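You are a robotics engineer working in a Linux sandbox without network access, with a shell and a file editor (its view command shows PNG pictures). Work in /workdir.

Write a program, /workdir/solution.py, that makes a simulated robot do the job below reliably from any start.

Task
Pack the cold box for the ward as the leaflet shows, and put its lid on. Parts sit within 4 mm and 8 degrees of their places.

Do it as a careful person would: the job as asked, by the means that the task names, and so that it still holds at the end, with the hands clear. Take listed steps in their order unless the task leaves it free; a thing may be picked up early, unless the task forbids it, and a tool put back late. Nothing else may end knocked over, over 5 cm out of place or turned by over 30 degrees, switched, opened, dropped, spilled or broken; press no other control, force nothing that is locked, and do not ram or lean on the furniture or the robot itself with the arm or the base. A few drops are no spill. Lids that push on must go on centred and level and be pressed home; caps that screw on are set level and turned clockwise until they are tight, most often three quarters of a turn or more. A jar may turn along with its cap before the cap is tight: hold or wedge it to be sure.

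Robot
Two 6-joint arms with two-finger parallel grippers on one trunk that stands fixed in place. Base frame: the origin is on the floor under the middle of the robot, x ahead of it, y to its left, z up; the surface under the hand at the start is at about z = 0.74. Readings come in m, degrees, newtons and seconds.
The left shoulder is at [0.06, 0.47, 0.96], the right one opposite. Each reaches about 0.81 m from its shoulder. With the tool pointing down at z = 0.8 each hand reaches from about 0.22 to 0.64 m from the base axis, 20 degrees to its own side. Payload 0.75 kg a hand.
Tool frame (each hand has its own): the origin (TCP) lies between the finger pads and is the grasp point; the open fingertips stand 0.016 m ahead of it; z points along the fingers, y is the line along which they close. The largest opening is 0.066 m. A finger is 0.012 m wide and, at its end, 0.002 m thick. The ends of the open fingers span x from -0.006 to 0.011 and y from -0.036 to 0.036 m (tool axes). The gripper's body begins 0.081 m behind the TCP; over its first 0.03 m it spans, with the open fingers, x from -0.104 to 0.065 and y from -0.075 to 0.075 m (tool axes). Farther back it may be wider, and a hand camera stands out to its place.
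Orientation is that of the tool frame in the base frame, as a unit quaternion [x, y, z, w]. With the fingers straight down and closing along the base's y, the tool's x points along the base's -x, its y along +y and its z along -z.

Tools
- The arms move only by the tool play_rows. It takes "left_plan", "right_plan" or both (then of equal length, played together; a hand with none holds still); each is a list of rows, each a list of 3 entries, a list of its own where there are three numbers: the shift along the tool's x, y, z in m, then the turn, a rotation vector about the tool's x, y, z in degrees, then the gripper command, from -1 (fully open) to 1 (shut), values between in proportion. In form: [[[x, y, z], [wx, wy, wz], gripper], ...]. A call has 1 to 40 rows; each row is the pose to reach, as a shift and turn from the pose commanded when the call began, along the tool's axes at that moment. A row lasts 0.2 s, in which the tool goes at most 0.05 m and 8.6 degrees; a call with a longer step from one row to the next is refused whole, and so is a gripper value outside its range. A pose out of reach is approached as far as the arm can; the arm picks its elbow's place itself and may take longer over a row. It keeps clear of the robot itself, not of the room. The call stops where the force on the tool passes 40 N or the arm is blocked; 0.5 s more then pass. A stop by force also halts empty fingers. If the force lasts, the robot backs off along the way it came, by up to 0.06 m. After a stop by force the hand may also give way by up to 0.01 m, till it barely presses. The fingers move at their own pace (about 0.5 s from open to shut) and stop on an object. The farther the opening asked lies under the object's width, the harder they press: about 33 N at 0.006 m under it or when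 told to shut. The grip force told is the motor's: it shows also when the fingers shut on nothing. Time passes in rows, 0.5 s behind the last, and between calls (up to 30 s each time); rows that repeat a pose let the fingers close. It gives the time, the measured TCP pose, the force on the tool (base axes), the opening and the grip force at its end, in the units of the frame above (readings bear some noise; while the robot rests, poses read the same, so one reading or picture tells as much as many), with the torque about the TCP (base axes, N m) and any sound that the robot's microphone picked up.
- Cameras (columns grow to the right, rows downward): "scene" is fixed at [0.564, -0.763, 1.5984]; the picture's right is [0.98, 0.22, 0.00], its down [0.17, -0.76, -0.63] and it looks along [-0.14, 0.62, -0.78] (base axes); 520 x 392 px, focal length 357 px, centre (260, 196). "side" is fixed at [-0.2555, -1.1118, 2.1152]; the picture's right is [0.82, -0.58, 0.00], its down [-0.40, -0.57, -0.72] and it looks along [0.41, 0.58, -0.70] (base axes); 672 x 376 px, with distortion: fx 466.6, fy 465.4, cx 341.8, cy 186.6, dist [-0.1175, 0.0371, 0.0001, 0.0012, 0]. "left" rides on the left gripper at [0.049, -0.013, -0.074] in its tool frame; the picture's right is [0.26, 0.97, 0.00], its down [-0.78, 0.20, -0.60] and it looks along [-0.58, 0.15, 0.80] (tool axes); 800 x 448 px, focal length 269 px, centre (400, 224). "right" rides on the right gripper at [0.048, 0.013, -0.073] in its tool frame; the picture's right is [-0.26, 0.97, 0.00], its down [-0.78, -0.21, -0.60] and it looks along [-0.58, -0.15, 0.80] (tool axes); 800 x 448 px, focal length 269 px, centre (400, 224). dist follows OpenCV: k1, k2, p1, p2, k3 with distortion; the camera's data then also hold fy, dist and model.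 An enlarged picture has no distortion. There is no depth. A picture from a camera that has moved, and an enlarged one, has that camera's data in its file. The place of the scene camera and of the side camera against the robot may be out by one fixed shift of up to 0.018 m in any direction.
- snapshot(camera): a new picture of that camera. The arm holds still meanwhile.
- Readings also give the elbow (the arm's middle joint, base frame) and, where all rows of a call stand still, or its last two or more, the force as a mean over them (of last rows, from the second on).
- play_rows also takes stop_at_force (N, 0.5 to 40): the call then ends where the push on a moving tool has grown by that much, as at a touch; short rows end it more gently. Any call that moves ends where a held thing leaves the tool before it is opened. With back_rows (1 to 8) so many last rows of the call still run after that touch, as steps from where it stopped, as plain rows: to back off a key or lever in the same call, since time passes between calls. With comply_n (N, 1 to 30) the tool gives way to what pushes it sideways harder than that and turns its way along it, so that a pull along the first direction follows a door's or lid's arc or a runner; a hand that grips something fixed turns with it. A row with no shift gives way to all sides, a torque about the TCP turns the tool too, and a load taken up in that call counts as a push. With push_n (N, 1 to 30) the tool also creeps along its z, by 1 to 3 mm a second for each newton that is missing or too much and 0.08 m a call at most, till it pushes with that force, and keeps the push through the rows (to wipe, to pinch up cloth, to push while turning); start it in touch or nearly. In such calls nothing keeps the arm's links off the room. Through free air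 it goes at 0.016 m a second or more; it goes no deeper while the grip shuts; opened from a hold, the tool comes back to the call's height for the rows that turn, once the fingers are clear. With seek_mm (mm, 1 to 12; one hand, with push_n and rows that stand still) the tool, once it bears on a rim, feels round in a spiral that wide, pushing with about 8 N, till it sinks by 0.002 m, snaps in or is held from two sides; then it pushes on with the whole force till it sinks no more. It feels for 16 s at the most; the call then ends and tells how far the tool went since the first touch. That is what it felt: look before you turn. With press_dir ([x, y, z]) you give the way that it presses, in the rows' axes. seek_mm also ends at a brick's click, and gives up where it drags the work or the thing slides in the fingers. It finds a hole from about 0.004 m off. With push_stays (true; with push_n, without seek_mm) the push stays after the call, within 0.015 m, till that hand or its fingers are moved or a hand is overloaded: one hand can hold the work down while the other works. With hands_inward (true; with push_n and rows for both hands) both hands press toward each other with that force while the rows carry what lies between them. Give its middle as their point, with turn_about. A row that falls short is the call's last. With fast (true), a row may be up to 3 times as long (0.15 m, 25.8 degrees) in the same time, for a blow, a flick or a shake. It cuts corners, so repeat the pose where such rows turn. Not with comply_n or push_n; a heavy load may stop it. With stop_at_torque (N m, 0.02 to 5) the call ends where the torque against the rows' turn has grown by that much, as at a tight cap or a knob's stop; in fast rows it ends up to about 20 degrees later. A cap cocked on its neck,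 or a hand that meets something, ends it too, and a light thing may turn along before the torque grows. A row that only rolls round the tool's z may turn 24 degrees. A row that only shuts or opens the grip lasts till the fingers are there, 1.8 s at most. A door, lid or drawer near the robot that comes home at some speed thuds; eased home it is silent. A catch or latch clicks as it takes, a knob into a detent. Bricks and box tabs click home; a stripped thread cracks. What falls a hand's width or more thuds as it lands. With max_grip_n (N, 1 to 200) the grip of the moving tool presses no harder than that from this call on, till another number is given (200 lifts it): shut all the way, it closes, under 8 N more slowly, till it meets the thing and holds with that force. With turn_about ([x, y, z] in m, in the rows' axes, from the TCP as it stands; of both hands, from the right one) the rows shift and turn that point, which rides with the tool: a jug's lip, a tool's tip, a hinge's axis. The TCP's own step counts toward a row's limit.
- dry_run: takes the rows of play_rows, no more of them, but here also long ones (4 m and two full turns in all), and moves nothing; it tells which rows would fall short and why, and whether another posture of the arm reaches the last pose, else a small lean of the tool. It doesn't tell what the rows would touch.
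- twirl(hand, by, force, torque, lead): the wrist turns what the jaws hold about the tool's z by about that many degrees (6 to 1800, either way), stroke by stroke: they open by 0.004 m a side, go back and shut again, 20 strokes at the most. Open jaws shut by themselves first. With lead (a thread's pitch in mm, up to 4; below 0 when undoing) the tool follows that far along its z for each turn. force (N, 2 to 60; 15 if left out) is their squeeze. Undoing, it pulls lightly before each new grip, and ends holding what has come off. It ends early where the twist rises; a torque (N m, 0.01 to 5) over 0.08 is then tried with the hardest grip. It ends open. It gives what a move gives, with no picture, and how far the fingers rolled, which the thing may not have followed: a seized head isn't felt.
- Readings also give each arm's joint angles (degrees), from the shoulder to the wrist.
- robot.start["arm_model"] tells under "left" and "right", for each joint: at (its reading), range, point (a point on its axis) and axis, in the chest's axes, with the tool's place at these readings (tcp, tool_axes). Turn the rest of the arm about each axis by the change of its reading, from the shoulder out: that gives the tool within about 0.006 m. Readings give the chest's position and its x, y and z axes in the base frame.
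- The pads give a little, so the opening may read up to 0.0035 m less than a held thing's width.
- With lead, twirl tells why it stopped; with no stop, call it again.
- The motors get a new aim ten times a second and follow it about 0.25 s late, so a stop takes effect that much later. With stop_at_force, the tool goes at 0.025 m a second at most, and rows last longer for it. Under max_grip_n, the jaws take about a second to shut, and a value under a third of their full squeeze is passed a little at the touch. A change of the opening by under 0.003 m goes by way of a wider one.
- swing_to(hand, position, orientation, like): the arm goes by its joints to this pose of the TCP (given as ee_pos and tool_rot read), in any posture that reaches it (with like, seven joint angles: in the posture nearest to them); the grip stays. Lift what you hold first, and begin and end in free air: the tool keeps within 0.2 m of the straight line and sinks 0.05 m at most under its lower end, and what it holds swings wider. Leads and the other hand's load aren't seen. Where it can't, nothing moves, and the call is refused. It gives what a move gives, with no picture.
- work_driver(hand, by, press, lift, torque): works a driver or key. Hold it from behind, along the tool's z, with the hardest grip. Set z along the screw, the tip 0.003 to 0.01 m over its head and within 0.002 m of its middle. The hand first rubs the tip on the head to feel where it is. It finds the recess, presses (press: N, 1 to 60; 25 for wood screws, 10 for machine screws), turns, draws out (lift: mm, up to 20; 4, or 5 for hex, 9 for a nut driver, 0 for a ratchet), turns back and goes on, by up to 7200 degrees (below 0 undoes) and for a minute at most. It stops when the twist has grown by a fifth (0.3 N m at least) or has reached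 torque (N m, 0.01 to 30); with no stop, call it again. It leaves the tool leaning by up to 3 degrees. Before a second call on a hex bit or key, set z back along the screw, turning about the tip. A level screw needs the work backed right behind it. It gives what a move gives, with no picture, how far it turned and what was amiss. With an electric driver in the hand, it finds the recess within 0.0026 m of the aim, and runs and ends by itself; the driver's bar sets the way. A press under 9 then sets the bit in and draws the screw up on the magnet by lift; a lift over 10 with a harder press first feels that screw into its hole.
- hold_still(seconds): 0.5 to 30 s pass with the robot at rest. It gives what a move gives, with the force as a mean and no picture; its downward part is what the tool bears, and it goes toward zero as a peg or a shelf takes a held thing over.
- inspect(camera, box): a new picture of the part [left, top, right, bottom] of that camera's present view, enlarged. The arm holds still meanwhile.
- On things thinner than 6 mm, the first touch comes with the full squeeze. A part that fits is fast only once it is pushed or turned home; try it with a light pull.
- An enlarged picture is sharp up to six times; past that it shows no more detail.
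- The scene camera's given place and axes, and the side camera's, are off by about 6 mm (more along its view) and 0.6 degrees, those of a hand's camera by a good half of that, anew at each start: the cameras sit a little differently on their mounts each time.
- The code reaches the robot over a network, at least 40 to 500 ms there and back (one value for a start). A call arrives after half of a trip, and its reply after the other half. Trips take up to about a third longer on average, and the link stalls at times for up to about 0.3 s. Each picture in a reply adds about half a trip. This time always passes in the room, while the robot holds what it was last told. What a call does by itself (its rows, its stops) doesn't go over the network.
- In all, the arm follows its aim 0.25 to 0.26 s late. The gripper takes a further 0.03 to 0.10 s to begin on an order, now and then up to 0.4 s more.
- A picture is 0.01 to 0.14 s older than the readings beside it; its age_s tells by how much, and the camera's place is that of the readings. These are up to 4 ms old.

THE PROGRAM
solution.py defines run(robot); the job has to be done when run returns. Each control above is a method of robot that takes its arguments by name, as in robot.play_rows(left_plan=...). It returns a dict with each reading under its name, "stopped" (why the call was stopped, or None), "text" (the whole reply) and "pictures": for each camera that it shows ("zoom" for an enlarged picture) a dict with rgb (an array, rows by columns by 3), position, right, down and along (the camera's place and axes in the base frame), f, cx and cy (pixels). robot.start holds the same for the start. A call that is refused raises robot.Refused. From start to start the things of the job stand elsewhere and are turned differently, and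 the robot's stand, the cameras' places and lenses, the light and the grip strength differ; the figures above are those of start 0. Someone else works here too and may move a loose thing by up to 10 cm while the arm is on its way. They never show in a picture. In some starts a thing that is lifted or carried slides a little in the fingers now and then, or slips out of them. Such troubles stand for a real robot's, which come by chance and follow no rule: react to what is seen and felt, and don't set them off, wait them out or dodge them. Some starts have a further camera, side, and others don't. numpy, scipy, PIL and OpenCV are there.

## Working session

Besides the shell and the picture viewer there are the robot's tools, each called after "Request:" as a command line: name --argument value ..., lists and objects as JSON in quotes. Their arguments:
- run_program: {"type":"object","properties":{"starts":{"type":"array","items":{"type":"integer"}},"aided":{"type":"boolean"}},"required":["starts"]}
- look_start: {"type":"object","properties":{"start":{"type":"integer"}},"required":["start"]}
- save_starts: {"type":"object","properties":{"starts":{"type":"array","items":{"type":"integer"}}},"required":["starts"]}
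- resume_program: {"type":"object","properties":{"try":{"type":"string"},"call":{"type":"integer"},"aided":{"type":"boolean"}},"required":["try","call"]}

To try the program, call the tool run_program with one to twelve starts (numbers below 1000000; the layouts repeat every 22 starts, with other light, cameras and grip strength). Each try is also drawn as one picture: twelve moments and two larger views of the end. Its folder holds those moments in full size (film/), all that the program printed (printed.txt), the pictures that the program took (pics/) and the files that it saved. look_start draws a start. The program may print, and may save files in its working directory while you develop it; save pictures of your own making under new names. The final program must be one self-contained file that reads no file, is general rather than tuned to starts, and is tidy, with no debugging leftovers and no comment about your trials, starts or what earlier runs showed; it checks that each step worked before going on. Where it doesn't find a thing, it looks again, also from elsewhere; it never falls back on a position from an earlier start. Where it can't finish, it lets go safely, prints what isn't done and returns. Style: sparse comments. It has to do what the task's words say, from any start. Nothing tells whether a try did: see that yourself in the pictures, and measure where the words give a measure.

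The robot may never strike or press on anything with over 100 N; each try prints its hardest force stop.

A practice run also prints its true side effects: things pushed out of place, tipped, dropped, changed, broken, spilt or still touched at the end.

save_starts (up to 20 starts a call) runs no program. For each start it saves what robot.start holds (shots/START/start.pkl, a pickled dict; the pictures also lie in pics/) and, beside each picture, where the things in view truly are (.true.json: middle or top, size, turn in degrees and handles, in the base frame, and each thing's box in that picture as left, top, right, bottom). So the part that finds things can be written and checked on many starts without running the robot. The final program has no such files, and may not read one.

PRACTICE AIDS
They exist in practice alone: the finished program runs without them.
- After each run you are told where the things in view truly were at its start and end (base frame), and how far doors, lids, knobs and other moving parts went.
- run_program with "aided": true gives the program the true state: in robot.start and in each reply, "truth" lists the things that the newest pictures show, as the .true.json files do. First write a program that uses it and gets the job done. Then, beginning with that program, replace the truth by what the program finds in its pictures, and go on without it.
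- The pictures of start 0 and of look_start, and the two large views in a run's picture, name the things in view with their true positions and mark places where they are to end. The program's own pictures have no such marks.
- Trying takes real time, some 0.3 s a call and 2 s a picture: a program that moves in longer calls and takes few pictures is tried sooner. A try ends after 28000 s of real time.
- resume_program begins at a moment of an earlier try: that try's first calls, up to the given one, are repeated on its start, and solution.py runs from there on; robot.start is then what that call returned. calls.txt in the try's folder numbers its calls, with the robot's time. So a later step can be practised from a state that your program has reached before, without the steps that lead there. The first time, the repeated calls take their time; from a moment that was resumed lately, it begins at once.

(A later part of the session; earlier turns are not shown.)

```bash
cd /workdir && cat src/g_job.py
```

```text
# ---------------------------------------------------------------- the job

SURVEY = [(0.46, 0.2, 1.02, -150, -10), (0.46, 0.2, 1.02, -90, -10), (0.3, 0.22, 1.02, -30, 0), (0.52, 0.3, 1.02, 30, 5)]
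ORDER = [PACK, INSERT, VIAL, LOGGER, LID]
BULKY = [PACK, INSERT, LID]


class Lowering:
    """Guides a held part down into a seat; sight measures part and box anew and tells whether it could."""

    def __init__(self, scene, arm, seat, turn):
        self.scene, self.arm, self.seat, self.turn = scene, arm, seat, turn

    def place(self, height, aside=0.0):
        return self.scene.box.T @ pose((aside, 0, height)) @ (self.seat.place if height < 0 else self.seat.T) @ self.turn

    def goal(self, height, aside=0.0):
        return self.place(height, aside) @ inv(self.arm.hold)

    def miss(self, aside=0.0):
        """Sideways error of the part's foot, and its height over the seat."""
        foot = self.seat.kind.foot
        off = xf(inv(self.place(0, aside)) @ self.arm.tool @ self.arm.hold, foot) - foot
        return norm(off[:, :2], axis=1).max(), off[:, 2].mean()

    def align(self, sight, height, aside, allowed):
        for _ in range(4):
            self.arm.line(self.goal(height + 0.008, aside), 0.008, lead=0.5)
            seen = sight()
            if DEBUG: DEBUG("miss", self, aside, "align")
            if not seen or self.miss(aside)[0] > 0.014:
                return False
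            if self.miss(aside)[0] < allowed:
                return True
        return self.miss(aside)[0] < 2 * allowed

    def enter(self, sight, height, aside, allowed):
        for _ in range(3):
            if not self.align(sight, height, aside, allowed):
                return False
            self.arm.line(self.goal(height - 0.012, aside), 0.004, touching=True, lead=0.3)
            seen = sight()
            if DEBUG: DEBUG("miss", self, aside, "enter")
            if seen and self.miss()[1] < height - 0.0045:
                return True
            self.arm.relax()
            self.arm.line(raised(self.arm.tool, 0.006))
        return False

    def elbow_room(self, goal):
        """A sideways step that takes the fingers away from what is close to them at this pose."""
        steps = np.vstack([(0, 0, 0), ring(0.001, 0, 12)])
        room = clearance(xf(shifted(np.array([goal] * len(steps)), steps), hand_points(self.arm.opening)), self.scene.standing())
        return steps[room.argmax()] * (room[0] < 0.0035)

    def sink(self):
        """Goes on down in short steps, and eases off sideways where the part or a finger binds."""
        arm, ease, binds = self.arm, np.zeros(3), 0
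        while binds < 4:
            height = self.miss()[1] - 0.014 if self.miss()[1] > 0.019 else 0.003 if self.miss()[1] > 0.009 else -0.002
            away = self.elbow_room(self.goal(height)) * min(binds + (self.seat.kind is PACK), 3)
            goal = shifted(self.goal(height), ease + away)
            arm.line(goal, 0.005, touching=True, lead=0.5)
            if DEBUG: DEBUG("miss", self, 0, "home")
            if self.miss()[1] < 0.004 and height < 0:
                return
            if self.miss()[1] > height + 0.006:
                binds, ease = binds + 1, ease + 0.001 * unit((goal - arm.tool)[:3, 3] * [1, 1, 0]) * (not away.any())
                arm.relax()
                if self.miss()[1] > 0.009:
                    arm.line(raised(arm.tool, 0.004))

    def lower(self, sight):
        """True with the part down in its seat, or so deep in its guide that it slides home; False with it back above the box."""
        if all(self.enter(sight, *gate) for gate in self.seat.gates):
            self.sink()
            if self.miss()[1] < max(0.007, min(self.seat.gates[-1][0] - 0.008, 0.02)):
                return True
        self.arm.line(raised(self.arm.tool, self.seat.rise - self.miss()[1]), 0.008)
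        return False


class Job:
    def __init__(self, robot):
        self.arms = [Arm(robot, side) for side in ("left", "right")]
        self.scene = Scene(self.arms)
        self.plan = Planner(self.scene)
        self.fumbles = 0

    def other(self, arm):
        return self.arms[arm is self.arms[0]]

    def go(self, arm, q, alone=True):
        if alone:
            self.park(self.other(arm))
        for _ in range(3):
            if arm.swing(self.plan.route(arm, q)):
                return
            arm.line(raised(arm.tool, 0.03))
        raise Stuck("the %s arm is blocked" % arm.side)

    def park(self, arm):
        if np.abs(arm.q - arm.home).max() > 5:
            self.go(arm, arm.home, alone=False)

    def look(self, arm, doubt=0.012):
        view = arm.picture()
        view.load_seen = arm.held is not None and arm.see_load(view, self.scene.solids())
        self.scene.update(view, doubt)
        return view

    def look_at(self, points, span, shun=(), doubt=0.012, **options):
        arm, q = self.plan.viewpoint([a for a in self.arms if a.held is None], points, span, shun, **options)
        if arm is not None:
            arm.aperture = 0.066
            self.go(arm, q)
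            return self.look(arm, doubt)

    # ---- finding things

    def tour(self):
        views = []
        for arm in sorted(self.arms, key=lambda a: -np.abs(a.q - a.home).max()):
            arm.aperture = 0.066
            for q in [arm.solve(arm.station(*s))[0] for s in SURVEY] + [arm.home]:
                self.go(arm, q)
                views.append(arm.picture())
        return views

    def survey(self):
        scene, views = self.scene, self.tour()
        for arm in self.arms:
            arm.find_fingers([v for v in views if v.arm is arm])
        for view in views:
            view.arm.place(view)
        scene.find_box(views)
        if scene.box is None:
            raise Stuck("the cold box was not found")
        for kind in KINDS[1:]:
            scene.search(kind, views)
        for view in views:
            scene.map_ground(view)
        if scene.label_side(views) < 0:
            scene.put_box(scene.box.T @ rot("z", 180))
        for kind in KINDS[1:]:
            self.find(kind)

    def find(self, kind, near=None, views=()):
        """Looks for missing parts of a kind: in pictures at hand, round a point, then all over the table."""
        scene, views = self.scene, list(views)

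        def missing():
            if len(scene.of(kind)) < kind.count and views:
                scene.search(kind, views, fallen=True)
            return len(scene.of(kind)) < kind.count

        points = [] if near is None else [near[:2]] * 3
        points += [(x, y) for y in (0.15, -0.15, 0.45, -0.45) for x in (0.35, 0.62)]
        shun = []
        for x, y in points:
            if not missing():
                return
            area = ring(0.09, TABLE + 0.03, 12, x, y)
            view = self.look_at(area, 0.32, shun if near is not None and len(shun) < 3 else ())
            if view is not None:
                views.append(view)
                shun.append(unit(view.eye - area.mean(0)))
        if missing():
            raise Stuck("a %s was not found" % kind.name)

    def look_again(self, part, views=()):
        if part.kind is BOX:
            return self.find_box_again(0.03)
        self.scene.parts.remove(part)
        self.find(part.kind, part.centre, views)
        found = self.scene.parts[-1]
        if norm(found.centre - part.centre) < 0.01:
            found.misses = part.misses + 0.3

    def find_box_again(self, doubt):
        box, shun = self.scene.box, []
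        for span in (0.3, 0.36, 0.42):
            view = self.look_at(xf(box.T, RIM_POINTS), span, shun, doubt=doubt, slant=20)
            if view is not None and box.seen is view:
                return
            shun += [] if view is None else [unit(view.eye - box.centre)]
        raise Stuck("the cold box is no longer to be seen")

    # ---- taking and leaving

    def take(self, move):
        """Grips a part; False if it is not where it was, or the grip fails."""
        arm, part, kind, scene = move.arm, move.part, move.part.kind, self.scene
        planned, G = part.T, grasp_poses(kind, part.T)[0][move.index]
        gape = move.width + (SLACK, TIGHT)[nearing(G[None], np.array([move.width]), scene.standing([part])).argmin()]
        arm.aperture = min(gape, 0.066)
        self.go(arm, arm.solve(backed(G, APPROACH))[0])
        view = self.look(arm)
        if part not in scene.parts:
            return False
        if part.seen is not view:
            part.misses[move.index] += 1
            self.look_again(part, [view])
            return False
        if max(np.divide(gap(planned, part.T), (0.015, 12))) > 1:
            return False
        G = grasp_poses(kind, part.T)[0][move.index]
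        arrived = arm.line(backed(G, 0.035)) and arm.reach(G, 0.0015, 0.008, 2)
        if DEBUG: DEBUG("grasp", arm, G, part)
        if arrived and gap(arm.tool, G)[0] < 0.007:
            before = arm.tool
            arm.grip(0)
            if -0.006 < arm.opening - move.width < 0.003:
                arm.held, arm.pinch, arm.hold_seen = part, xf(kind.grasps[move.index], (PAD_X, 0, 0.005)), False
                arm.hold = kind.squared(inv(before) @ part.T, arm.pinch)
                return True
            arm.grip(gape)
        part.misses[move.index] += 2
        arm.line(backed(arm.tool, APPROACH))
        self.fumbles += 1
        if self.fumbles > 10:
            raise Stuck("the %s cannot be gripped" % kind.name)
        self.look_again(part)
        return False

    def let_go(self, arm, lift):
        arm.relax()
        opening = self.plan.widest(arm)
        part, arm.held = arm.held, None
        part.T = arm.tool @ arm.hold
        arm.grip(opening)
        arm.line(raised(arm.tool, lift), 0.008)

    def set_down(self, arm, target=None):
        """Leaves the held part on the table."""
        part = arm.held
        for _ in range(4):
            if target is None or not np.isfinite(posture(arm, target @ inv(arm.hold), CARRY)):
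                target = self.plan.resting_place(arm)
            if target is None:
                target = part.T
            self.go(arm, arm.solve(raised(target, CARRY) @ inv(arm.hold))[0])
            self.look(arm)
            if clearance(xf(target, part.kind.skin), self.scene.standing()) > 0.01:
                arm.line(raised(target, 0.008) @ inv(arm.hold), lead=0.7)
                arm.line(raised(target, -0.01) @ inv(arm.hold), 0.004, touching=True)
                if DEBUG: DEBUG("down", arm, target)
                if xf(arm.tool @ arm.hold, part.kind.points)[:, 2].min() < TABLE + 0.01:
                    self.let_go(arm, CARRY + 0.02)
                    part.T, part.misses = part.kind.levelled(part.T), 0 * part.misses
                    return
                arm.relax()
                arm.line(raised(arm.tool, CARRY))
            self.plan.barred.append(Part(part.kind, target))
            target = None
        raise Stuck("there is no room to put the %s down" % part.kind.name)

    def carry_out(self, move):
        arm, part, box = move.arm, move.part, self.scene.box
        if DEBUG: DEBUG("move", move)
        if not self.take(move):
            return
        in_box = (np.abs(xf(inv(box.T), part.centre)[:2]) < (0.1, 0.07)).all()
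        try:
            arm.line(raised(arm.tool, max(TABLE + HOVER - xf(part.T, part.kind.points)[:, 2].min(), CARRY) if in_box else CARRY), 0.008)
            self.look(arm)
            if move.target is not None:
                self.set_down(arm, move.target)
            elif not self.seat(arm):
                self.set_down(arm)
        except Slipped:
            if DEBUG: DEBUG("SLIPPED")
            self.recover(arm)

    def recover(self, arm):
        """Finds a part that has slipped from the hand; if it has slid into a seat, it stays there."""
        part, arm.held = arm.held, None
        part.T = arm.tool @ arm.hold
        arm.grip(self.plan.widest(arm))
        arm.line(raised(arm.tool, CARRY))
        self.look_again(part)
        found = self.scene.parts[-1]
        lies = inv(self.scene.box.T) @ found.T
        for seat in self.plan.free(part.kind) * (part.kind is self.next_kind() and part.kind is not LID):
            if max(np.divide(seat.error(lies), (0.008, 10))) < 1:
                self.packed(found, seat, lies)

    # ---- the box

    def drag(self, move):
        arm, scene = move.arm, self.scene
        if DEBUG: DEBUG("move", move)
        if not self.take(move):
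            return False
        start = scene.box.T
        path = drag_path(start, move.target, 200)[np.rint(199 * ease(int(gap(start, move.target)[0] / 0.01) + 8)).astype(int)]
        try:
            arm.trace(raised(path @ inv(start) @ arm.tool, 0.002), touching=True)
            self.let_go(arm, 0.06)
        except Slipped:
            arm.held = None
            arm.line(raised(arm.tool, 0.06))
        scene.put_box(scene.box.T)
        scene.calibration.box_moved()
        self.find_box_again(0.03)
        return True

    def bring_box(self):
        """Draws the box to where both hands reach into it, after clearing its way."""
        plan, fixed = self.plan, []
        for _ in range(12):
            found = plan.box_plan(fixed)
            if found is None:
                break
            move, in_way = found
            if in_way:
                plan.box_goal, plan.reserved = move.target, [Part(BOX, T) for T in drag_path(self.scene.box.T, move.target)]
                aside = plan.aside(in_way[0])
                plan.box_goal, plan.reserved = None, []
                if aside is None or not np.isfinite(aside.cost):
                    fixed.append(in_way[0])
                else:
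                    self.carry_out(aside)
            else:
                self.drag(move)

    # ---- packing

    def seat(self, arm):
        """Lowers the held part into its seat and leaves it there; False if it is still in the hand."""
        scene, part = self.scene, arm.held
        for attempt in range(4):
            seat, turn = self.plan.best_seat(arm)
            if seat is None:
                return False
            way = Lowering(scene, arm, seat, turn)
            sight = self.hover(way, attempt > 1)
            if sight is not None and way.lower(sight):
                break
        else:
            return False
        if part.kind is LID:
            arm.press(18, 2)
        self.let_go(arm, max(seat.rise - 0.035, 0.05))
        self.packed(part, seat, seat.T @ turn, self.other(arm) if part.kind is LID else arm)
        return True

    def packed(self, part, seat, in_box, witness=None):
        seat.part, part.seat, part.in_box = part, seat, in_box
        self.scene.put_box(self.scene.box.T)
        self.scene.calibration.box_moved()
        self.check(part, [witness and self.look(witness)])

    def hover(self, way, by_feel):
        """Brings the part over its seat; gives the function that measures both, or None if the box is not where it was."""
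        arm, scene, over = way.arm, self.scene, way.goal(way.seat.rise)
        kind, watcher = arm.held.kind, functools.cache(lambda: self.watcher(arm))

        def watched(view=None):
            lies = watcher()()
            if lies is not None and kind is LID:
                arm.hold = inv(arm.tool) @ scene.box.T @ lies
            elif lies is not None:
                scene.put_box(arm.tool @ arm.hold @ inv(lies))
                scene.box.seen = view
            return lies is not None

        def sight():
            if kind is LID:
                return watched()
            view = self.look(arm)
            foot = (arm.tool @ arm.hold)[:3, 3]
            if kind in BULKY and foot[2] > TABLE + RIM - 0.018 and scene.blur(foot) > 0.0014:
                watched(view)
            return view.load_seen or by_feel and arm.hold_seen

        self.go(arm, arm.solve(over)[0] if kind is LID else self.plan.vantage(arm, over))
        first = None if kind is LID else self.look(arm)
        if not (first is not None and first is scene.box.seen or kind in BULKY and watched(first)):
            self.find_box_again(0.03)
        elif max(np.divide(gap(over, way.goal(way.seat.rise)), (0.02, 10))) < 1:
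            if way.miss()[0] > 0.02:
                self.go(arm, arm.solve(way.goal(way.seat.rise))[0])
                watcher.cache_clear()
            return sight

    def watcher(self, arm):
        """Brings the other hand's camera to the box; gives a function that measures the held part's pose in the box's frame."""
        scene, helper, kind = self.scene, self.other(arm), arm.held.kind
        walls = xf(scene.box.T, np.vstack([rounded(0.109, 0.079, 0.014, z, n=2) for z in (0.0, RIM)]))
        load = xf(arm.tool @ arm.hold, kind.skin[::len(kind.skin) // 24])
        _, q = self.plan.viewpoint([helper], np.vstack([walls, load]), 0.31, slant=45, keen=2)
        helper.aperture = 0.066
        self.go(helper, helper.home if q is None else q, alone=False)
        doubts = spread(0.008, 0.008, 1.5, 2) if kind is LID else spread(0.005, 0.001, 0.3, 0.4)
        box = None

        def watch():
            nonlocal box
            view = helper.picture()
            view.blockers += arm.solids(0.012)
            lies, start = inv(scene.box.T) @ arm.tool @ arm.hold, scene.box.T if box is None else box
            cover = moved(start @ lies, kind.solids, 0.008 if box is None else 0.004)
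            F = None if box is None else fit([view], BOX, box, spread(0.0007, 0.0003, 0.1, 0.3), cover, 0.004)
            if F is None or F.share < 0.65 and F.total > 20:
                F = fit([view], BOX, start, spread(0.008, 0.005, 1.2, 2), cover, 0.012)
                if not (F.good(0.6, 50) or F.good(0.85, 30)):
                    return None
            box = F.T
            G = max((fit([view], kind, box @ lies, doubts, moved(box, BOX.solids), d) for d in (0.005, 0.012)), key=lambda G: G.merit)
            if DEBUG: DEBUG("watch", view, G, F, arm)
            return inv(box) @ G.T if G.good(0.6, 35) else None
        return watch

    def check(self, part, views):
        """Makes sure that a packed part sits right, from further sides if need be; if not, it counts as loose again."""
        scene, seat, shun = self.scene, part.seat, []
        top = xf(part.T, part.kind.points[part.kind.points[:, 2] > 0.45 * part.kind.height])
        part.seen = None
        for k in range(3):
            view = views[-1] if k == 0 else self.look_at(top, 0.2 + part.kind.radius, shun, without=[part], slant=45 * (part.kind is LID))
            if view is None:
                continue
            views.append(view)
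            shun.append(unit(view.eye - top.mean(0)))
            seen = scene.see_packed(part, view, scene.loads(view))
            if DEBUG: DEBUG("seated", part, view)
            if max(np.divide(seat.error(part.in_box), (0.0048, 7))) < 1 and (seen or scene.shows_top(part, view)):
                return
        seat.part = part.seat = None
        part.misses = 0 * part.misses
        if part.seen is None:
            self.look_again(part, [v for v in views[-1:] if v])

    def review(self):
        """Looks over all that is in the box."""
        view = self.look_at(xf(self.scene.box.T, rounded(0.08, 0.04, 0.01, 0.075, n=2)), 0.24)
        views = [view]
        for part in [p for p in self.scene.parts if p.seat is not None and p.kind is not INSERT]:
            self.check(part, views)

    def next_kind(self):
        return next((kind for kind in ORDER if self.plan.free(kind)), None)

    def pack(self):
        reviewed, stand, second_looks = False, None, iter(range(4))
        for _ in range(45):
            kind = self.next_kind()
            if kind is None:
                return
            if stand is None or max(np.divide(gap(stand, self.scene.box.T), (0.03, 15))) > 1:
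                self.bring_box()
                stand = self.scene.box.T
            if kind is LID and not reviewed:
                self.review()
                reviewed = self.next_kind() is LID
                continue
            move = self.plan.choose(kind)
            if np.isfinite(move.cost):
                self.carry_out(move)
            elif next(second_looks, None) is not None:
                self.look_again(move.part)
            else:
                raise Stuck("the %s cannot be reached" % kind.name)
        if self.next_kind() is not None:
            raise Stuck("the %s would not go into its place" % self.next_kind().name)

    def withdraw(self):
        for arm in self.arms:
            with contextlib.suppress(Stuck, Slipped):
                if arm.held is not None:
                    self.set_down(arm)
            with contextlib.suppress(Stuck, Slipped):
                self.park(arm)


def run(robot):
    job = Job(robot)
    try:
        job.survey()
        job.pack()
        print("The cold box is packed and closed.")
    except (Stuck, robot.Refused) as why:
        print("Stopped: %s. Not in place: %s." % (why, ", ".join(s.kind.name for s in job.plan.seats if s.part is None)))
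    job.withdraw()
```

```bash
cd /workdir && cat src/f_plan.py src/e_scene.py
```

```text
# ---------------------------------------------------------------- planning

APPROACH, HOVER, CARRY = 0.06, RIM + 0.025, 0.04
SLACK, TIGHT, RELEASE = 0.024, 0.011, 0.009
REGRASP = 3.0
RIM_POINTS = lattice(corners((-0.1, -0.07, 0), (0.1, 0.07, RIM + 0.003)), (11, 8, 2))[1::2]
RIM_POINTS = RIM_POINTS[(np.abs(RIM_POINTS[:, :2]) > (0.099, 0.069)).any(1)]


def clearance(P, parts):
    """Least distance from each set of points to the parts, up to 0.04 m."""
    flat = P.reshape(-1, 3)
    d = np.full(len(flat), 0.04)
    for part in parts:
        near = np.flatnonzero(((flat - part.centre) ** 2).sum(1) < (np.hypot(part.kind.radius, part.kind.height / 2) + 0.04) ** 2)
        d[near] = np.minimum(d[near], distance(xf(inv(part.T), flat[near]), part.kind.slabs))
    return d.reshape(P.shape[:-1]).min(-1)


def crowding(paths, openings, parts, margin, ground=TABLE, least=0.0015):
    """Cost of the nearness of the hand to the parts and the table, for arrays of poses that it passes."""
    c = np.zeros(openings.shape)
    for opening in np.unique(openings):
        some, P = openings == opening, hand_points(opening)
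        W = [xf(G[some], P) for G in paths]
        c[some] = np.min([clearance(w, parts) for w in W] + [W[0][:, P[:, 2] < -0.02, 2].min(1) - ground - 0.004], 0)
    return np.where(c < least, np.inf, (2 * np.maximum(1 - c / margin, 0)) ** 2)


def posture(arm, G, rise):
    """Cost of holding something at these tool poses and above them."""
    return arm.strain(G) + 0.5 * arm.strain(raised(G, rise)) + ((180 - tilt_of(G)) / 35) ** 2


def grasp_poses(kind, T):
    """Tool poses for a part, lifted where the fingertips would meet the ground, and what that costs."""
    G = T @ kind.grasps
    tips = xf(G, TIPS)[..., 2].min(-1) - np.abs(G[..., 2, 1]) * (kind.widths[:, None] + SLACK) / 2
    lift = np.maximum(xf(T, kind.points)[:, 2].min() + 0.002 - tips, 0)
    return raised(G, lift), np.where(np.abs(G[..., 2, 1]) < 0.35, kind.effort + (lift / 0.005) ** 2, np.inf)


def nearing(G, widths, parts):
    """Cost of bringing the hand to these grasps, opened wide and opened only a little."""
    paths = [backed(G, d) for d in (0, 0.02, 0.04, APPROACH)] + [raised(G, CARRY)]
    wide = crowding(paths, widths + SLACK, parts, 0.012)
    narrow, some = np.full(len(G), np.inf), wide > 4
    narrow[some] = 4 + crowding([P[some] for P in paths], widths[some] + TIGHT, parts, 0.012, least=0.0)
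    return np.array([wide, narrow])


def table_costs(arm, kind, T, parts=None, only=True):
    """Cost of each grasp for taking a part from this pose or leaving it there; without parts, a quick guess."""
    G, cost = grasp_poses(kind, T)
    ok = np.isfinite(cost) & only & (tilt_of(G) > 120)
    cost = np.where(ok, cost, np.inf)
    cost[ok] += posture(arm, G[ok], CARRY) + 0.3 * arm.strain(backed(G[ok], APPROACH))
    if parts is not None:
        ok = np.isfinite(cost)
        cost[ok] += nearing(G[ok], (kind.widths[:, None] + 0 * ok)[ok], parts).min(0)
    return cost


def folded(kind, cost):
    """Costs of grasps with the part turned the best of its equal ways."""
    return np.min([np.roll(cost, k * len(cost) // kind.turns, 0) for k in range(kind.turns)], 0)


class Seat:
    """A part's place in the box's frame. Each gate is a narrow entry on the way down to it:
    its height over the place, the sideways offset at which it is passed, and the error allowed there."""

    def __init__(self, kind, place, gates, neighbours, base=None):
        self.kind, self.place, self.gates, self.base, self.part = kind, place, gates, base, None
        self.rise = HOVER - place[2, 3]
        self.ease = np.where(np.abs(kind.pitches) < 46, kind.effort + (np.minimum(kind.pitches, 0) / 20) ** 2, np.inf)
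        ok = np.isfinite(self.ease)
        parts = [Part(BOX, np.eye(4))] + [Part(s.kind, s.place) for s in neighbours]
        self.ease[ok] += leaving(place @ kind.grasps[ok], (kind.widths[:, None] + 0 * ok)[ok] + RELEASE, parts)

    @property
    def T(self):
        """The place; one in the insert follows that most of the way, so that it is nudged to the middle."""
        if self.base is None or self.base.part is None:
            return self.place
        insert = self.base.part.in_box
        return at(*0.7 * xf(insert, (0, 0, FOAM))[:2], 0, 0.7 * yaw_of(insert)) @ self.place

    def costs(self, arm, box):
        cost, ok = self.ease.copy(), np.isfinite(self.ease)
        cost[ok] += posture(arm, box @ self.T @ self.kind.grasps[ok], self.rise)
        return folded(self.kind, cost)

    def error(self, T):
        """How far a pose in the box's frame is from the place, in m and degrees."""
        D, half = min(inv(self.T) @ T, inv(self.place) @ T, key=lambda D: norm(D[:2, 3])), 180 / self.kind.turns
        yaw = 0 if self.kind.turns > 2 else abs((yaw_of(D) + half) % (2 * half) - half)
        return norm((xf(D, self.kind.centre) - self.kind.centre) * [1, 1, 0.6]), max(tilt_of(D), yaw)


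def leaving(G, openings, parts, ground=0.0, least=0.0015):
    """Cost of opening the hand this wide at these poses and lifting it."""
    return crowding([raised(G, dz) for dz in (0, 0.01, 0.025)], openings, parts, 0.007, ground, least)


def seats_of_box():
    rim, ribs, level = RIM - FLOOR, RIBS - FLOOR, FLOOR + FOAM - SOCKET
    seats = [Seat(PACK, at(side * 0.078, 0, FLOOR), [(rim, -side * 0.004, 0.003), (ribs, 0, 0.002)], []) for side in (-1, 1)]
    insert = Seat(INSERT, at(0, 0, FLOOR), [(rim, 0, 0.0025), (ribs, 0, 0.0022)], seats)
    seats.append(insert)
    vials = [Seat(VIAL, at(*xy, level), [], []) for xy in HOLES]
    seats += [Seat(VIAL, v.place, [(SOCKET, 0, 0.0015)], seats + [u for u in vials if u is not v], insert) for v in vials]
    seats.append(Seat(LOGGER, at(*SLOT, level), [(SOCKET, 0, 0.0015)], seats, insert))
    return seats + [Seat(LID, at(0, 0, RIM - PLUG), [(PLUG, 0, 0.0028)], [])]


class Move:
    """Taking a part with one grasp and leaving it at a pose on the table, or with none, in its seat."""

    def __init__(self, arm, part, costs, target=None):
        self.arm, self.part, self.target, self.cost = arm, part, target, costs.min()
        self.index = np.unravel_index(costs.argmin(), costs.shape)
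        self.width = part.kind.widths[self.index[0]]


def drag_path(A, B, n=10):
    """Poses of the box on its way: first towards the robot, then sideways and round."""
    turn, way = wrap(yaw_of(B) - yaw_of(A)), (B - A)[:3, 3]
    return np.array([shifted(A @ rot("z", turn * t ** 3), way * [t * (2 - t), t ** 3, 0]) for t in np.linspace(0, 1, n)])


class Planner:
    def __init__(self, scene):
        self.scene, self.arms, self.seats = scene, scene.arms, seats_of_box()
        self.box_goal, self.reserved, self.barred = None, [], []

    def free(self, kind):
        return [s for s in self.seats if s.kind is kind and s.part is None]

    def seat_costs(self, arm, kind):
        box = self.scene.box.T if self.box_goal is None else self.box_goal
        return np.min([s.costs(arm, box) for s in self.free(kind)], 0)

    def choose(self, kind):
        """The best next move that brings a part of this kind to its seat, or nearer to it."""
        parts = [p for p in self.scene.of(kind) if p.seat is None]
        picks = [(a, p, table_costs(a, kind, p.T, self.scene.standing([p])) + p.misses) for p in parts for a in self.arms]
        moves = [Move(a, p, c + self.seat_costs(a, kind)) for a, p, c in picks]
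        if min(m.cost for m in moves) > REGRASP + 2:
            moves += self.stagings(*min(picks, key=lambda x: x[2].min()))
        return min(moves, key=lambda m: m.cost)

    def best_seat(self, arm):
        """The free seat that suits a held part as it sits in the hand, and the part's turn in it."""
        kind, best = arm.held.kind, (np.inf, None, None)
        turns = np.linspace(0, 360, 72 if kind.turns > 2 else kind.turns, endpoint=False)
        for seat in self.free(kind):
            G = self.scene.box.T @ seat.T @ rot("z", turns) @ inv(arm.hold)
            cost = leaving(G, np.full(len(G), arm.opening + 0.003 + RELEASE), self.scene.standing(), TABLE, -0.002) + posture(arm, G, seat.rise)
            best = min(best, (cost.min(), seat, rot("z", turns[cost.argmin()])), key=lambda x: x[0])
        return best[1:]

    def widest(self, arm):
        """How far the hand may open where it is."""
        openings = np.minimum(arm.opening + 0.003 + RELEASE + np.array([0.021, 0.012, 0.005, 0]), 0.066)
        return openings[leaving(np.array([arm.tool] * 4), openings, self.scene.standing(), TABLE - 0.01, -1).argmin()]

    def aside(self, part):
        picks = [(a, part, table_costs(a, part.kind, part.T, self.scene.standing([part])) + part.misses) for a in self.arms]
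        return min((m for pick in picks for m in self.stagings(*pick)), key=lambda m: m.cost, default=None)

    def free_spots(self, part, rest):
        """Some points on the bare table, each with the yaws at which a part has room there."""
        room, others = self.scene.room(0), self.scene.standing([part]) + self.reserved + self.barred
        P, yaws = CELLS[10:42:3, 26:115:4].reshape(-1, 3), np.arange(0, 360, 30)
        for p in P[np.argsort(np.sin(np.arange(len(P)) * 12.9))]:
            W = xf(pose(p) @ rot("z", yaws) @ rest, part.kind.skin)
            ok = (room(W).min(1) > 0.022) & (np.abs(W[..., 1]).max(1) < 0.5)
            if ok.any() and (clearance(W[ok], others) > 0.035).any():
                yield p, yaws[ok][clearance(W[ok], others) > 0.035]

    def resting_place(self, arm):
        """A free place on the table for the held part, as it sits in the hand."""
        part, best = arm.held, (np.inf, None)
        for extra, rest in enumerate(part.kind.rests):
            for p, yaws in itertools.islice(self.free_spots(part, rest), 60):
                T = pose(p) @ rot("z", yaws) @ rest
                G = T @ inv(arm.hold)
                cost = posture(arm, G, CARRY) + leaving(G, np.full(len(G), arm.opening + SLACK), self.scene.standing(), TABLE) + 6 * extra
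                best = min(best, (cost.min(), T[cost.argmin()]), key=lambda x: x[0])
        return best[1]

    def stagings(self, arm, part, pick):
        """Moves that leave a part on the table, where it is easier to take it on to its seat."""
        kind, others = part.kind, self.scene.standing([part]) + self.reserved
        if not np.isfinite(pick.min()):
            return []
        stand = np.where(np.abs(kind.pitches) < 53, 2 * REGRASP + (kind.pitches / 35) ** 2, np.inf)
        onward = {a: np.minimum(self.seat_costs(a, kind), stand) for a in self.arms}

        def move(T, parts, after):
            cost = pick + table_costs(arm, kind, T, parts, pick < pick.min() + 6)
            rest = after(T, parts) if np.isfinite(cost.min()) else 0
            return Move(arm, part, cost + rest + REGRASP + 2 * norm(T[:3, 3] - part.T[:3, 3]), T)

        def after(T, parts):
            return min((table_costs(a, kind, T, parts, c < np.inf) + c).min() for a, c in onward.items())

        for rest in kind.rests:
            moves, period = [], 360 // (kind.turns if rest is kind.rests[0] else 1)
            for p, yaws in itertools.islice(self.free_spots(part, rest), 45):
                known = functools.cache(lambda yaw: after(at(*p, yaw) @ rest, None))
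                moves += [move(at(*p, yaw) @ rest, None, lambda *_: known(yaw % period)) for yaw in yaws]
            moves = [move(m.target, others, after) for m in sorted(moves, key=lambda m: m.cost)[:12]]
            if any(np.isfinite(m.cost) for m in moves):
                return moves
        return []

    def box_plan(self, fixed=()):
        """Where to drag the box so that both hands work well in it: (move, parts in the way), or None to leave it."""
        scene, box = self.scene, self.scene.box
        loose = [p for p in scene.standing([box]) if p.seat is None]
        picks = {(a, p): table_costs(a, p.kind, p.T) for a in self.arms for p in loose}
        holds = {a: table_costs(a, BOX, box.T, scene.standing([box])) + box.misses for a in self.arms}
        rough = scene.room(-1e-9)
        outline = lattice(corners((-0.102, -0.072, 0.012), (0.102, 0.072, 0.012)), (15, 11, 1))[:165]

        def work(T):
            total = 0.0
            for seat in (s for s in self.seats if s.part is None):
                costs = {a: seat.costs(a, T) for a in self.arms}
                direct = [(picks[a, p] + costs[a]).min() - min(picks[b, p].min() for b in self.arms)
                          for a in self.arms for p in loose if p.kind is seat.kind and np.isfinite(picks[a, p].min())]
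                total += min(direct + [REGRASP + c.min() for c in costs.values()] + [50])
            return total

        best, least = None, work(box.T) - 1.5
        for x, y, turn in itertools.product(np.arange(0.3, 0.43, 0.03), np.arange(-0.16, 0.17, 0.04), range(-60, 61, 15)):
            path = drag_path(box.T, at(x, y, TABLE, yaw_of(box.T) + turn))
            swept = xf(path, outline)
            room = rough(swept).min(1)
            if room[-1] < 0.025 or room.min() < min(0.015, room[0]):
                continue
            gaps = [(p, clearance(swept, [p])) for p in loose]
            in_way = [p for p, c in gaps if c[1:].min() < min(0.018, c[0] - 0.002) or c[-1] < 0.025]
            cost = (turn / 45) ** 2 + sum(1.5 + 25 * p.kind.radius + 100 * (p in fixed) for p in in_way)
            moves = [Move(a, box, c + 0.5 * table_costs(a, BOX, path[-1], only=np.isfinite(c)), path[-1]) for a, c in holds.items()]
            move = min(moves, key=lambda m: m.cost)
            cost += 0.3 * move.cost
            if cost < least and cost + work(path[-1]) < least:
                best, least = (move, in_way), cost + work(path[-1])
        return best

    def margins(self, arm, Q):
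        """How far the hand and its load keep from everything at these postures."""
        P = hand_points(max(arm.opening, arm.aperture))
        if arm.held is not None:
            P = np.vstack([P, xf(arm.hold, arm.held.kind.skin)])
        W = xf(arm.true(Q), P)
        other = next(a for a in self.arms if a is not arm)
        parts = self.scene.standing() + ([] if other.held is None else [Part(other.held.kind, other.tool @ other.hold)])
        apart = norm(arm.body(Q)[:, :, None] - other.body(), axis=-1).min((1, 2)) - 0.075
        far_side = (0.72 + 0.5 * (W[..., 2] - TABLE) - W[..., 0]).min(1)
        return np.min([clearance(W, parts), W[..., 2].min(1) - TABLE - 0.01, apart, far_side,
                       off_plate(arm.true(Q)) - 0.01], 0)

    def route(self, arm, goal):
        """Postures by which the arm gets to a goal posture clear of everything."""
        def above(q):
            Q = arm.solve(raised(np.array([arm.true(q)] * 3), np.array([0.04, 0.09, 0.15])))[0]
            return [[]] + [[x] for x in Q[np.isfinite(strain(Q, 0))]]

        best, most = None, -np.inf
        options = sorted(itertools.product(enumerate(above(arm.q)), enumerate(above(goal))), key=lambda x: x[0][0] + x[1][0])
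< truncated lines 277-285 >
...ed).min()
        return best

    def vantage(self, arm, T):
        """A posture at or near a tool pose from which the camera sees the box's rim past the held part."""
        steps = np.vstack([(0, 0, 0)] + [ring(r, z, 12) for r in (0.05, 0.1, 0.15) for z in (0.01, 0.06)])
        poses = np.array([shifted(T @ rot("y", tilt), d) for tilt in (0, -12, 12) for d in steps])
        cost = 0.3 * arm.strain(poses) + [np.divide(gap(T, U), (0.1, 20)).sum() for U in poses]
        Q, rim, best = arm.solve(poses)[0], xf(self.scene.box.T, RIM_POINTS), (np.inf, None)
        for k in np.argsort(cost):
            if cost[k] < best[0] and (k == 0 or self.margins(arm, Q[k:k + 1])[0] > 0.018):
                blind = max(1 - arm.would_see(Q[k], rim, []).mean() / 0.45, 0)
                best = min(best, (cost[k] + 5 * blind, Q[k]), key=lambda x: x[0])
        return best[1]

    def viewpoint(self, arms, points, span, shun=(), without=(), slant=0, keen=1):
        """An arm and a posture from which its camera sees the points well, from about this far."""
        target, solids, best = points.mean(0), self.scene.solids(without, -0.002), (np.inf, None, None)
        turns = (rot("z", np.arange(0.0, 360, 15))[:, None] @ DOWN @ rot("y", -np.arange(-25.0, 51, 15))).reshape(-1, 4, 4)
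        for arm in arms:
            solids_now = solids + next(a for a in self.arms if a is not arm).solids()
            aims = xf(arm.mount, span * unit(np.array([(u, -0.3, 1.0) for u in (-0.4, 0.0, 0.4)])))
            T = np.vstack([shifted(turns, target - turns[:, :3, :3] @ aim) for aim in aims])
            Q, short = arm.solve(T)
            cost = strain(Q, np.maximum(short - 0.06, 0)) + 20 * short + np.abs(Q - arm.q).max(1) / 150
            sight = unit((T @ arm.mount)[:, :3, 3] - target)
            cost += ((np.degrees(np.arccos(sight[:, 2])) - slant) / 30) ** 2 + sum(3 * (sight @ s > 0.9) for s in shun)
            order = [k for k in np.argsort(cost)[:60] if np.isfinite(cost[k])]
            for k, margin in zip(order, self.margins(arm, Q[order]) if order else []):
                if margin > 0.03 and cost[k] < best[0]:
                    total = cost[k] + 8 * keen * (1 - arm.would_see(Q[k], points, solids_now).mean())
                    best = min(best, (total, arm, Q[k]), key=lambda x: x[0])
        return best[1:]


# ---------------------------------------------------------------- what stands where

INSERT_PLAY = np.array([0.0025, 0.002])
CELL = 0.01
CELLS = np.stack(np.meshgrid(np.arange(0.15, 0.8, CELL), np.arange(-0.7, 0.7, CELL), [TABLE], indexing="ij"), -1)[:, :, 0]


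def average(poses, weights):
    w = np.divide(weights, np.sum(weights))
    return pose(w @ np.array(poses)[:, :3, 3], Rotation.from_matrix(np.array(poses)[:, :3, :3]).mean(w).as_matrix())


class Scene:
    def __init__(self, arms):
        self.arms, self.parts, self.box = arms, [], None
        self.calibration = Calibration(arms)
        self.bare, self.box_info = np.zeros(CELLS.shape[:2]), 0

    def of(self, kind):
        return [p for p in self.parts if p.kind is kind]

    def standing(self, without=()):
        return [p for p in self.parts if p not in without and all(p is not a.held for a in self.arms)]

    def solids(self, without=(), grow=0.0):
        return [S for p in self.standing(without) for S in p.solids(grow)]

    def find_box(self, views):
        found = [(v, F) for v in views for F in spot(v, BOX, level=TABLE, tilt=6)]
        groups = [[(v, G) for v, G in found if gap(F.T, G.T)[0] < 0.08] for _, F in found]
        group = max(groups, key=lambda g: sum(F.count * F.share for _, F in g), default=[])
        if len(group) < 2:
            return
        self.calibration.box_moved()
        for view, F in sorted(group, key=lambda x: -x[1].count):
            self.calibration.add(view, F)
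        for view in views:
            view.arm.place(view)
            F = fit([view], BOX, self.calibration.box, spread(0.02, 0.02, 3, 3), doubt=0.025)
            if F.good(0.6, 90):
                self.calibration.add(view, F)
        for view in views:
            view.arm.place(view)
        self.box = Part(BOX, self.calibration.box)
        self.parts = [self.box] + [p for p in self.parts if p.kind is not BOX]

    def label_side(self, views):
        """Positive where the box's label is on its -y side, negative where on the other."""
        P = np.array([(x, -0.076, z) for x in np.linspace(-0.05, 0.05, 11) for z in np.linspace(0.037, 0.068, 5)])
        votes = 0.0
        for view in views:
            for side in (1, -1):
                W = xf(self.box.T, P * [1, side, 1])
                facing = unit(view.eye - W) @ self.box.T[:3, 1] * -side
                ok = view.sees(W, self.solids([self.box])) & (facing > 0.25)
                if ok.sum() > 15:
                    blue = sample(view.colour("blue"), view.project(W[ok])) > 0.3
                    votes += side * (facing[ok] * (1 - 2 * blue)).sum() / len(P)
        return votes

    def support(self, kind, T, views, others):
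        """How well the pictures bear out a part at this pose, and the pose that they suggest."""
        score, poses, weights = 0.0, [], []
        for view in views:
            if view.sees(xf(T, [kind.centre]), others)[0] or kind.radius > 0.05 and view.inside(xf(T, kind.centre)):
                F = fit([view], kind, T, spread(0.01, 0.003, 2.5, 6), others, 0.009)
                score += F.count * (1 - 0.5 / max(F.share, 0.25))
                if F.good(0.5, 10):
                    poses.append(F.T)
                    weights.append(F.merit / view.depth(xf(T, kind.centre)) ** 2)
        return (score, average(poses, weights)) if poses else (0.0, T)

    def levels(self):
        """Heights other than the table's on which a dropped part may have come to rest."""
        packed = any(p.seat is not None for p in self.of(INSERT))
        tops = [p.T[2, 3] + FOAM for p in self.of(INSERT) + self.of(LID) if p.seat is None][:1]
        return [TABLE + FLOOR + FOAM * packed, TABLE + RIM - 0.004] + tops

    def search(self, kind, views, loads=(), fallen=False):
        """Adds the missing parts of a kind that the pictures show."""
        others, guesses = self.solids() + list(loads), []

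        def possible(T):
            skin = xf(T, kind.skin)
            near = clearance(skin, self.standing())
            return near > -0.009 and (skin[:, 2].min() < TABLE + 0.02 or near < 0.008)

        levels = [TABLE + 0.003] + self.levels() * fallen
        found = [F for v in views for z in levels for F in spot(v, kind, others, z, fallen=fallen) if possible(F.T)]
        for F in sorted(found, key=lambda F: -F.merit):
            if sum(gap(F.T, T)[0] < 0.012 and F.T[:3, 2] @ T[:3, 2] > 0.9 for T in guesses) < 2:
                guesses.append(F.T)
        for score, T in sorted((self.support(kind, T, views, others) for T in guesses), key=lambda x: -x[0]):
            part = Part(kind, T)
            apart = all(norm(part.centre - p.centre) > 0.028 for p in self.of(kind))
            if score > 4 + 200 * kind.radius and apart and len(self.of(kind)) < kind.count:
                self.parts.append(part)
                for view in views:
                    self.read_face(part, view)

    def put_box(self, T):
        self.box.T = T
        for part in self.parts:
            if part.seat is not None:
                part.T = T @ part.in_box

    def see_box(self, view, loads, doubt):
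        """Refits the box, also if it has been moved, and learns from it."""
        box, others, last = self.box, self.solids([self.box]) + loads, self.box.seen
        if last is not None and last.arm is view.arm and np.abs(last.q - view.q).max() < 15:
            F = fit([view], BOX, box.T, spread(0.002, 0.002, 0.7, 0.7), others, 0.007)
            if F.good(0.8, 15) or F.total < 25:
                return self.adopt_box(view, F, F.good(0.8, 15))
        old = BOX.levelled(box.T)
        old[2, 3] = TABLE
        info = spread(doubt, 0.3 * doubt, 70 * doubt, 200 * doubt)
        F = fit([view], BOX, old, info, others, doubt)
        if F.share < 0.7 and F.total > 60:
            fits = [fit([view], BOX, shifted(old, d), info, others, 0.025) for d in ring(0.025, 0, 6)]
            if not any(G.good(0.8, 80) for G in fits):
                fits += spot(view, BOX, loads, TABLE)
            F = max(fits + [F], key=lambda F: F.merit)
            F.T = F.T @ rot("z", 180 * (F.T[:3, 0] @ old[:3, 0] < 0))
        self.adopt_box(view, F, F.good(0.7, 60) or F.good(0.85, 30) and gap(F.T, old)[0] < 0.01)

    def adopt_box(self, view, F, good):
        if DEBUG: DEBUG("box", view.arm, view, F)
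        self.box_info = F.info * good
        if good:
            if gap(F.T, self.box.T)[0] > 0.012:
                self.calibration.box_moved()
            relative = inv(view.T) @ F.T
            if F.count > 120:
                self.calibration.add(view, F)
                view.arm.place(view)
            self.put_box(view.T @ relative)
            self.box.seen = view

    def blur(self, point):
        """How loosely the last picture fixed the box's place at a point, in m."""
        J = np.hstack([np.eye(3), np.cross(np.eye(3), point - xf(self.box.T, BOX.centre)).T])[:2]
        return np.sqrt(np.linalg.eigvalsh(J @ np.linalg.inv(self.box_info + spread(0.004, 0.002, 0.7, 0.7)) @ J.T).max())

    def see_insert(self, part, view, loads):
        """Refits the packed insert; what exceeds its play in the box is put down to the box."""
        flat = self.box.T @ at(*part.in_box[:2, 3], FLOOR, yaw_of(part.in_box))
        info, others = spread(0.002, 0.0012, 0.6, 1.5), self.solids([part]) + loads
        F = max((fit([view], PACKED_INSERT, T, info, others, 0.007) for T in (flat, self.box.T @ part.seat.place)), key=lambda F: F.merit)
        if DEBUG: DEBUG("part", view.arm, view, F, part)
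        if F.good(0.75, 40):
            seen = inv(self.box.T) @ F.T
            off = xf(seen, (0, 0, FOAM))[:2]
            within = np.clip(off, -INSERT_PLAY, INSERT_PLAY)
            part.in_box = at(*within, FLOOR, np.clip(yaw_of(seen), -2, 2))
            self.put_box(self.box.T @ at(*(off - within), 0))

    def see_packed(self, part, view, loads):
        """Refits a part in its seat, without taking for granted that it sits well."""
        flat = self.box.T @ at(*part.in_box[:2, 3], part.seat.place[2, 3], yaw_of(part.in_box))
        F = fit([view], part.kind, flat, spread(0.004, 0.003, 3, 4), self.solids([part]) + loads, 0.007)
        if DEBUG: DEBUG("part", view.arm, view, F, part)
        if F.good(0.6, 14 + 400 * part.kind.radius):
            part.T, part.in_box, part.seen = F.T, inv(self.box.T) @ F.T, view
        return F.good(0.6, 14 + 400 * part.kind.radius)

    def shows_top(self, part, view):
        """Whether a picture has a small part's colour where its top should be."""
        if part.kind not in TOPS:
            return False
        colour, P = TOPS[part.kind]
        P = xf(part.T, P)
        P = P[view.sees(P, self.solids(grow=-0.001) + self.loads(view))]
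        return len(P) > 7 and view.share(colour, P) > 0.75

    def see_part(self, part, view, loads):
        """Refits a loose part, also if it has been moved."""
        kind, others = part.kind, self.solids([part]) + loads
        rest, tilt = kind.levelled(part.T), 3 if kind.radius > 0.06 else 1.2
        if gap(rest, part.T)[1] > 9:
            rest, tilt = part.T, 5
        F = fit([view], kind, part.T, spread(0.008, 0.004, tilt, 8), others, 0.011, rest)
        if DEBUG: DEBUG("part", view.arm, view, F, part)
        if F.good(0.52 if gap(F.T, part.T)[0] < 0.005 else 0.65, 12 + 300 * kind.radius):
            part.T, part.seen = F.T, view
            self.read_face(part, view)
        elif F.total > 25 and F.share < 0.4:
            self.parts.remove(part)
            self.search(kind, [view], loads)
            if len(self.of(kind)) < kind.count:
                self.parts.append(part)

    def read_face(self, part, view):
        """Turns a part's frame over if a picture has the logger's display, or a pack's long line of print, at its foot."""
        if part.kind not in FACES:
            return
        length, outward_face, marks = FACES[part.kind]
        T = turned_over(part.T, length)
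        facing = unit(view.eye - part.centre) @ T[:3, :3] @ unit(outward_face)
        P = xf(T, marks + np.sign(facing) * outward_face)
        shown = view.sees(P.reshape(-1, 3), self.solids([part], 0.004)).reshape(P.shape[:3]).all((0, 2))
        if abs(facing) < 0.3 or shown.sum() < 2:
            return
        if part.kind is LOGGER:
            wrong = view.share("grey", P[0], 0.2) > 0.5 and view.share("yellow", P[1]) > 0.75
        else:
            upper, lower = np.abs(np.diff(sample(view.rgb[..., 0], view.project(P[:, shown])), 2)).mean((1, 2))
            wrong = upper > 10 + 4 * lower and tilt_of(T) < 135
        if wrong:
            part.T = T

    def loads(self, view):
        """What the hands put between a camera and the scene."""
        solids = [S for a in self.arms if a.held for S in moved(a.tool @ a.hold, a.held.kind.solids, 0.004)]
        return solids + [S for a in self.arms if a is not view.arm for S in a.solids(0.01)]

    def update(self, view, doubt=0.012):
        """Brings the box and the parts near a camera up to date."""
        loads = self.loads(view)
        if norm(self.box.centre - view.eye) < 0.45:
            self.see_box(view, loads, doubt)
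        for part in sorted(self.standing([self.box]), key=lambda p: norm(p.centre - view.eye)):
            if norm(part.centre - view.eye) < 0.3 and view.inside(part.centre):
                if part.seat is None:
                    self.see_part(part, view, loads)
                elif part.kind is INSERT:
                    self.see_insert(part, view, loads)
        if not any(a.held for a in self.arms):
            self.map_ground(view)

    def map_ground(self, view):
        """Gathers where the table is bare, and where the boards and its near edge are."""
        P = CELLS.reshape(-1, 3)
        ok = view.inside(P) & (norm(P - view.eye, axis=1) < 0.65)
        ok[ok] = view.sees(P[ok], self.solids(grow=0.008))
        if ok.any():
            rgb = sample(view.smooth, view.project(P[ok]))
            taken = (view.likeness(rgb, "board") > 0.15) | (P[ok, 0] < 0.25) & (rgb.max(1) < 0.45 * view.white[2])
            self.bare[ok.reshape(self.bare.shape)] += (1 - 2.5 * taken) / norm(P[ok] - view.eye, axis=1) ** 2

    def room(self, least):
        """A function that tells how far points are from ground not known to be bare."""
        far = cv2.distanceTransform((self.bare > least).astype(np.uint8), cv2.DIST_L2, 5) * CELL

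        def lookup(P):
            i = np.clip(np.rint((P - CELLS[0, 0])[..., :2] / CELL).astype(int), 0, np.subtract(far.shape, 1))
            return far[i[..., 0], i[..., 1]]
        return lookup
```

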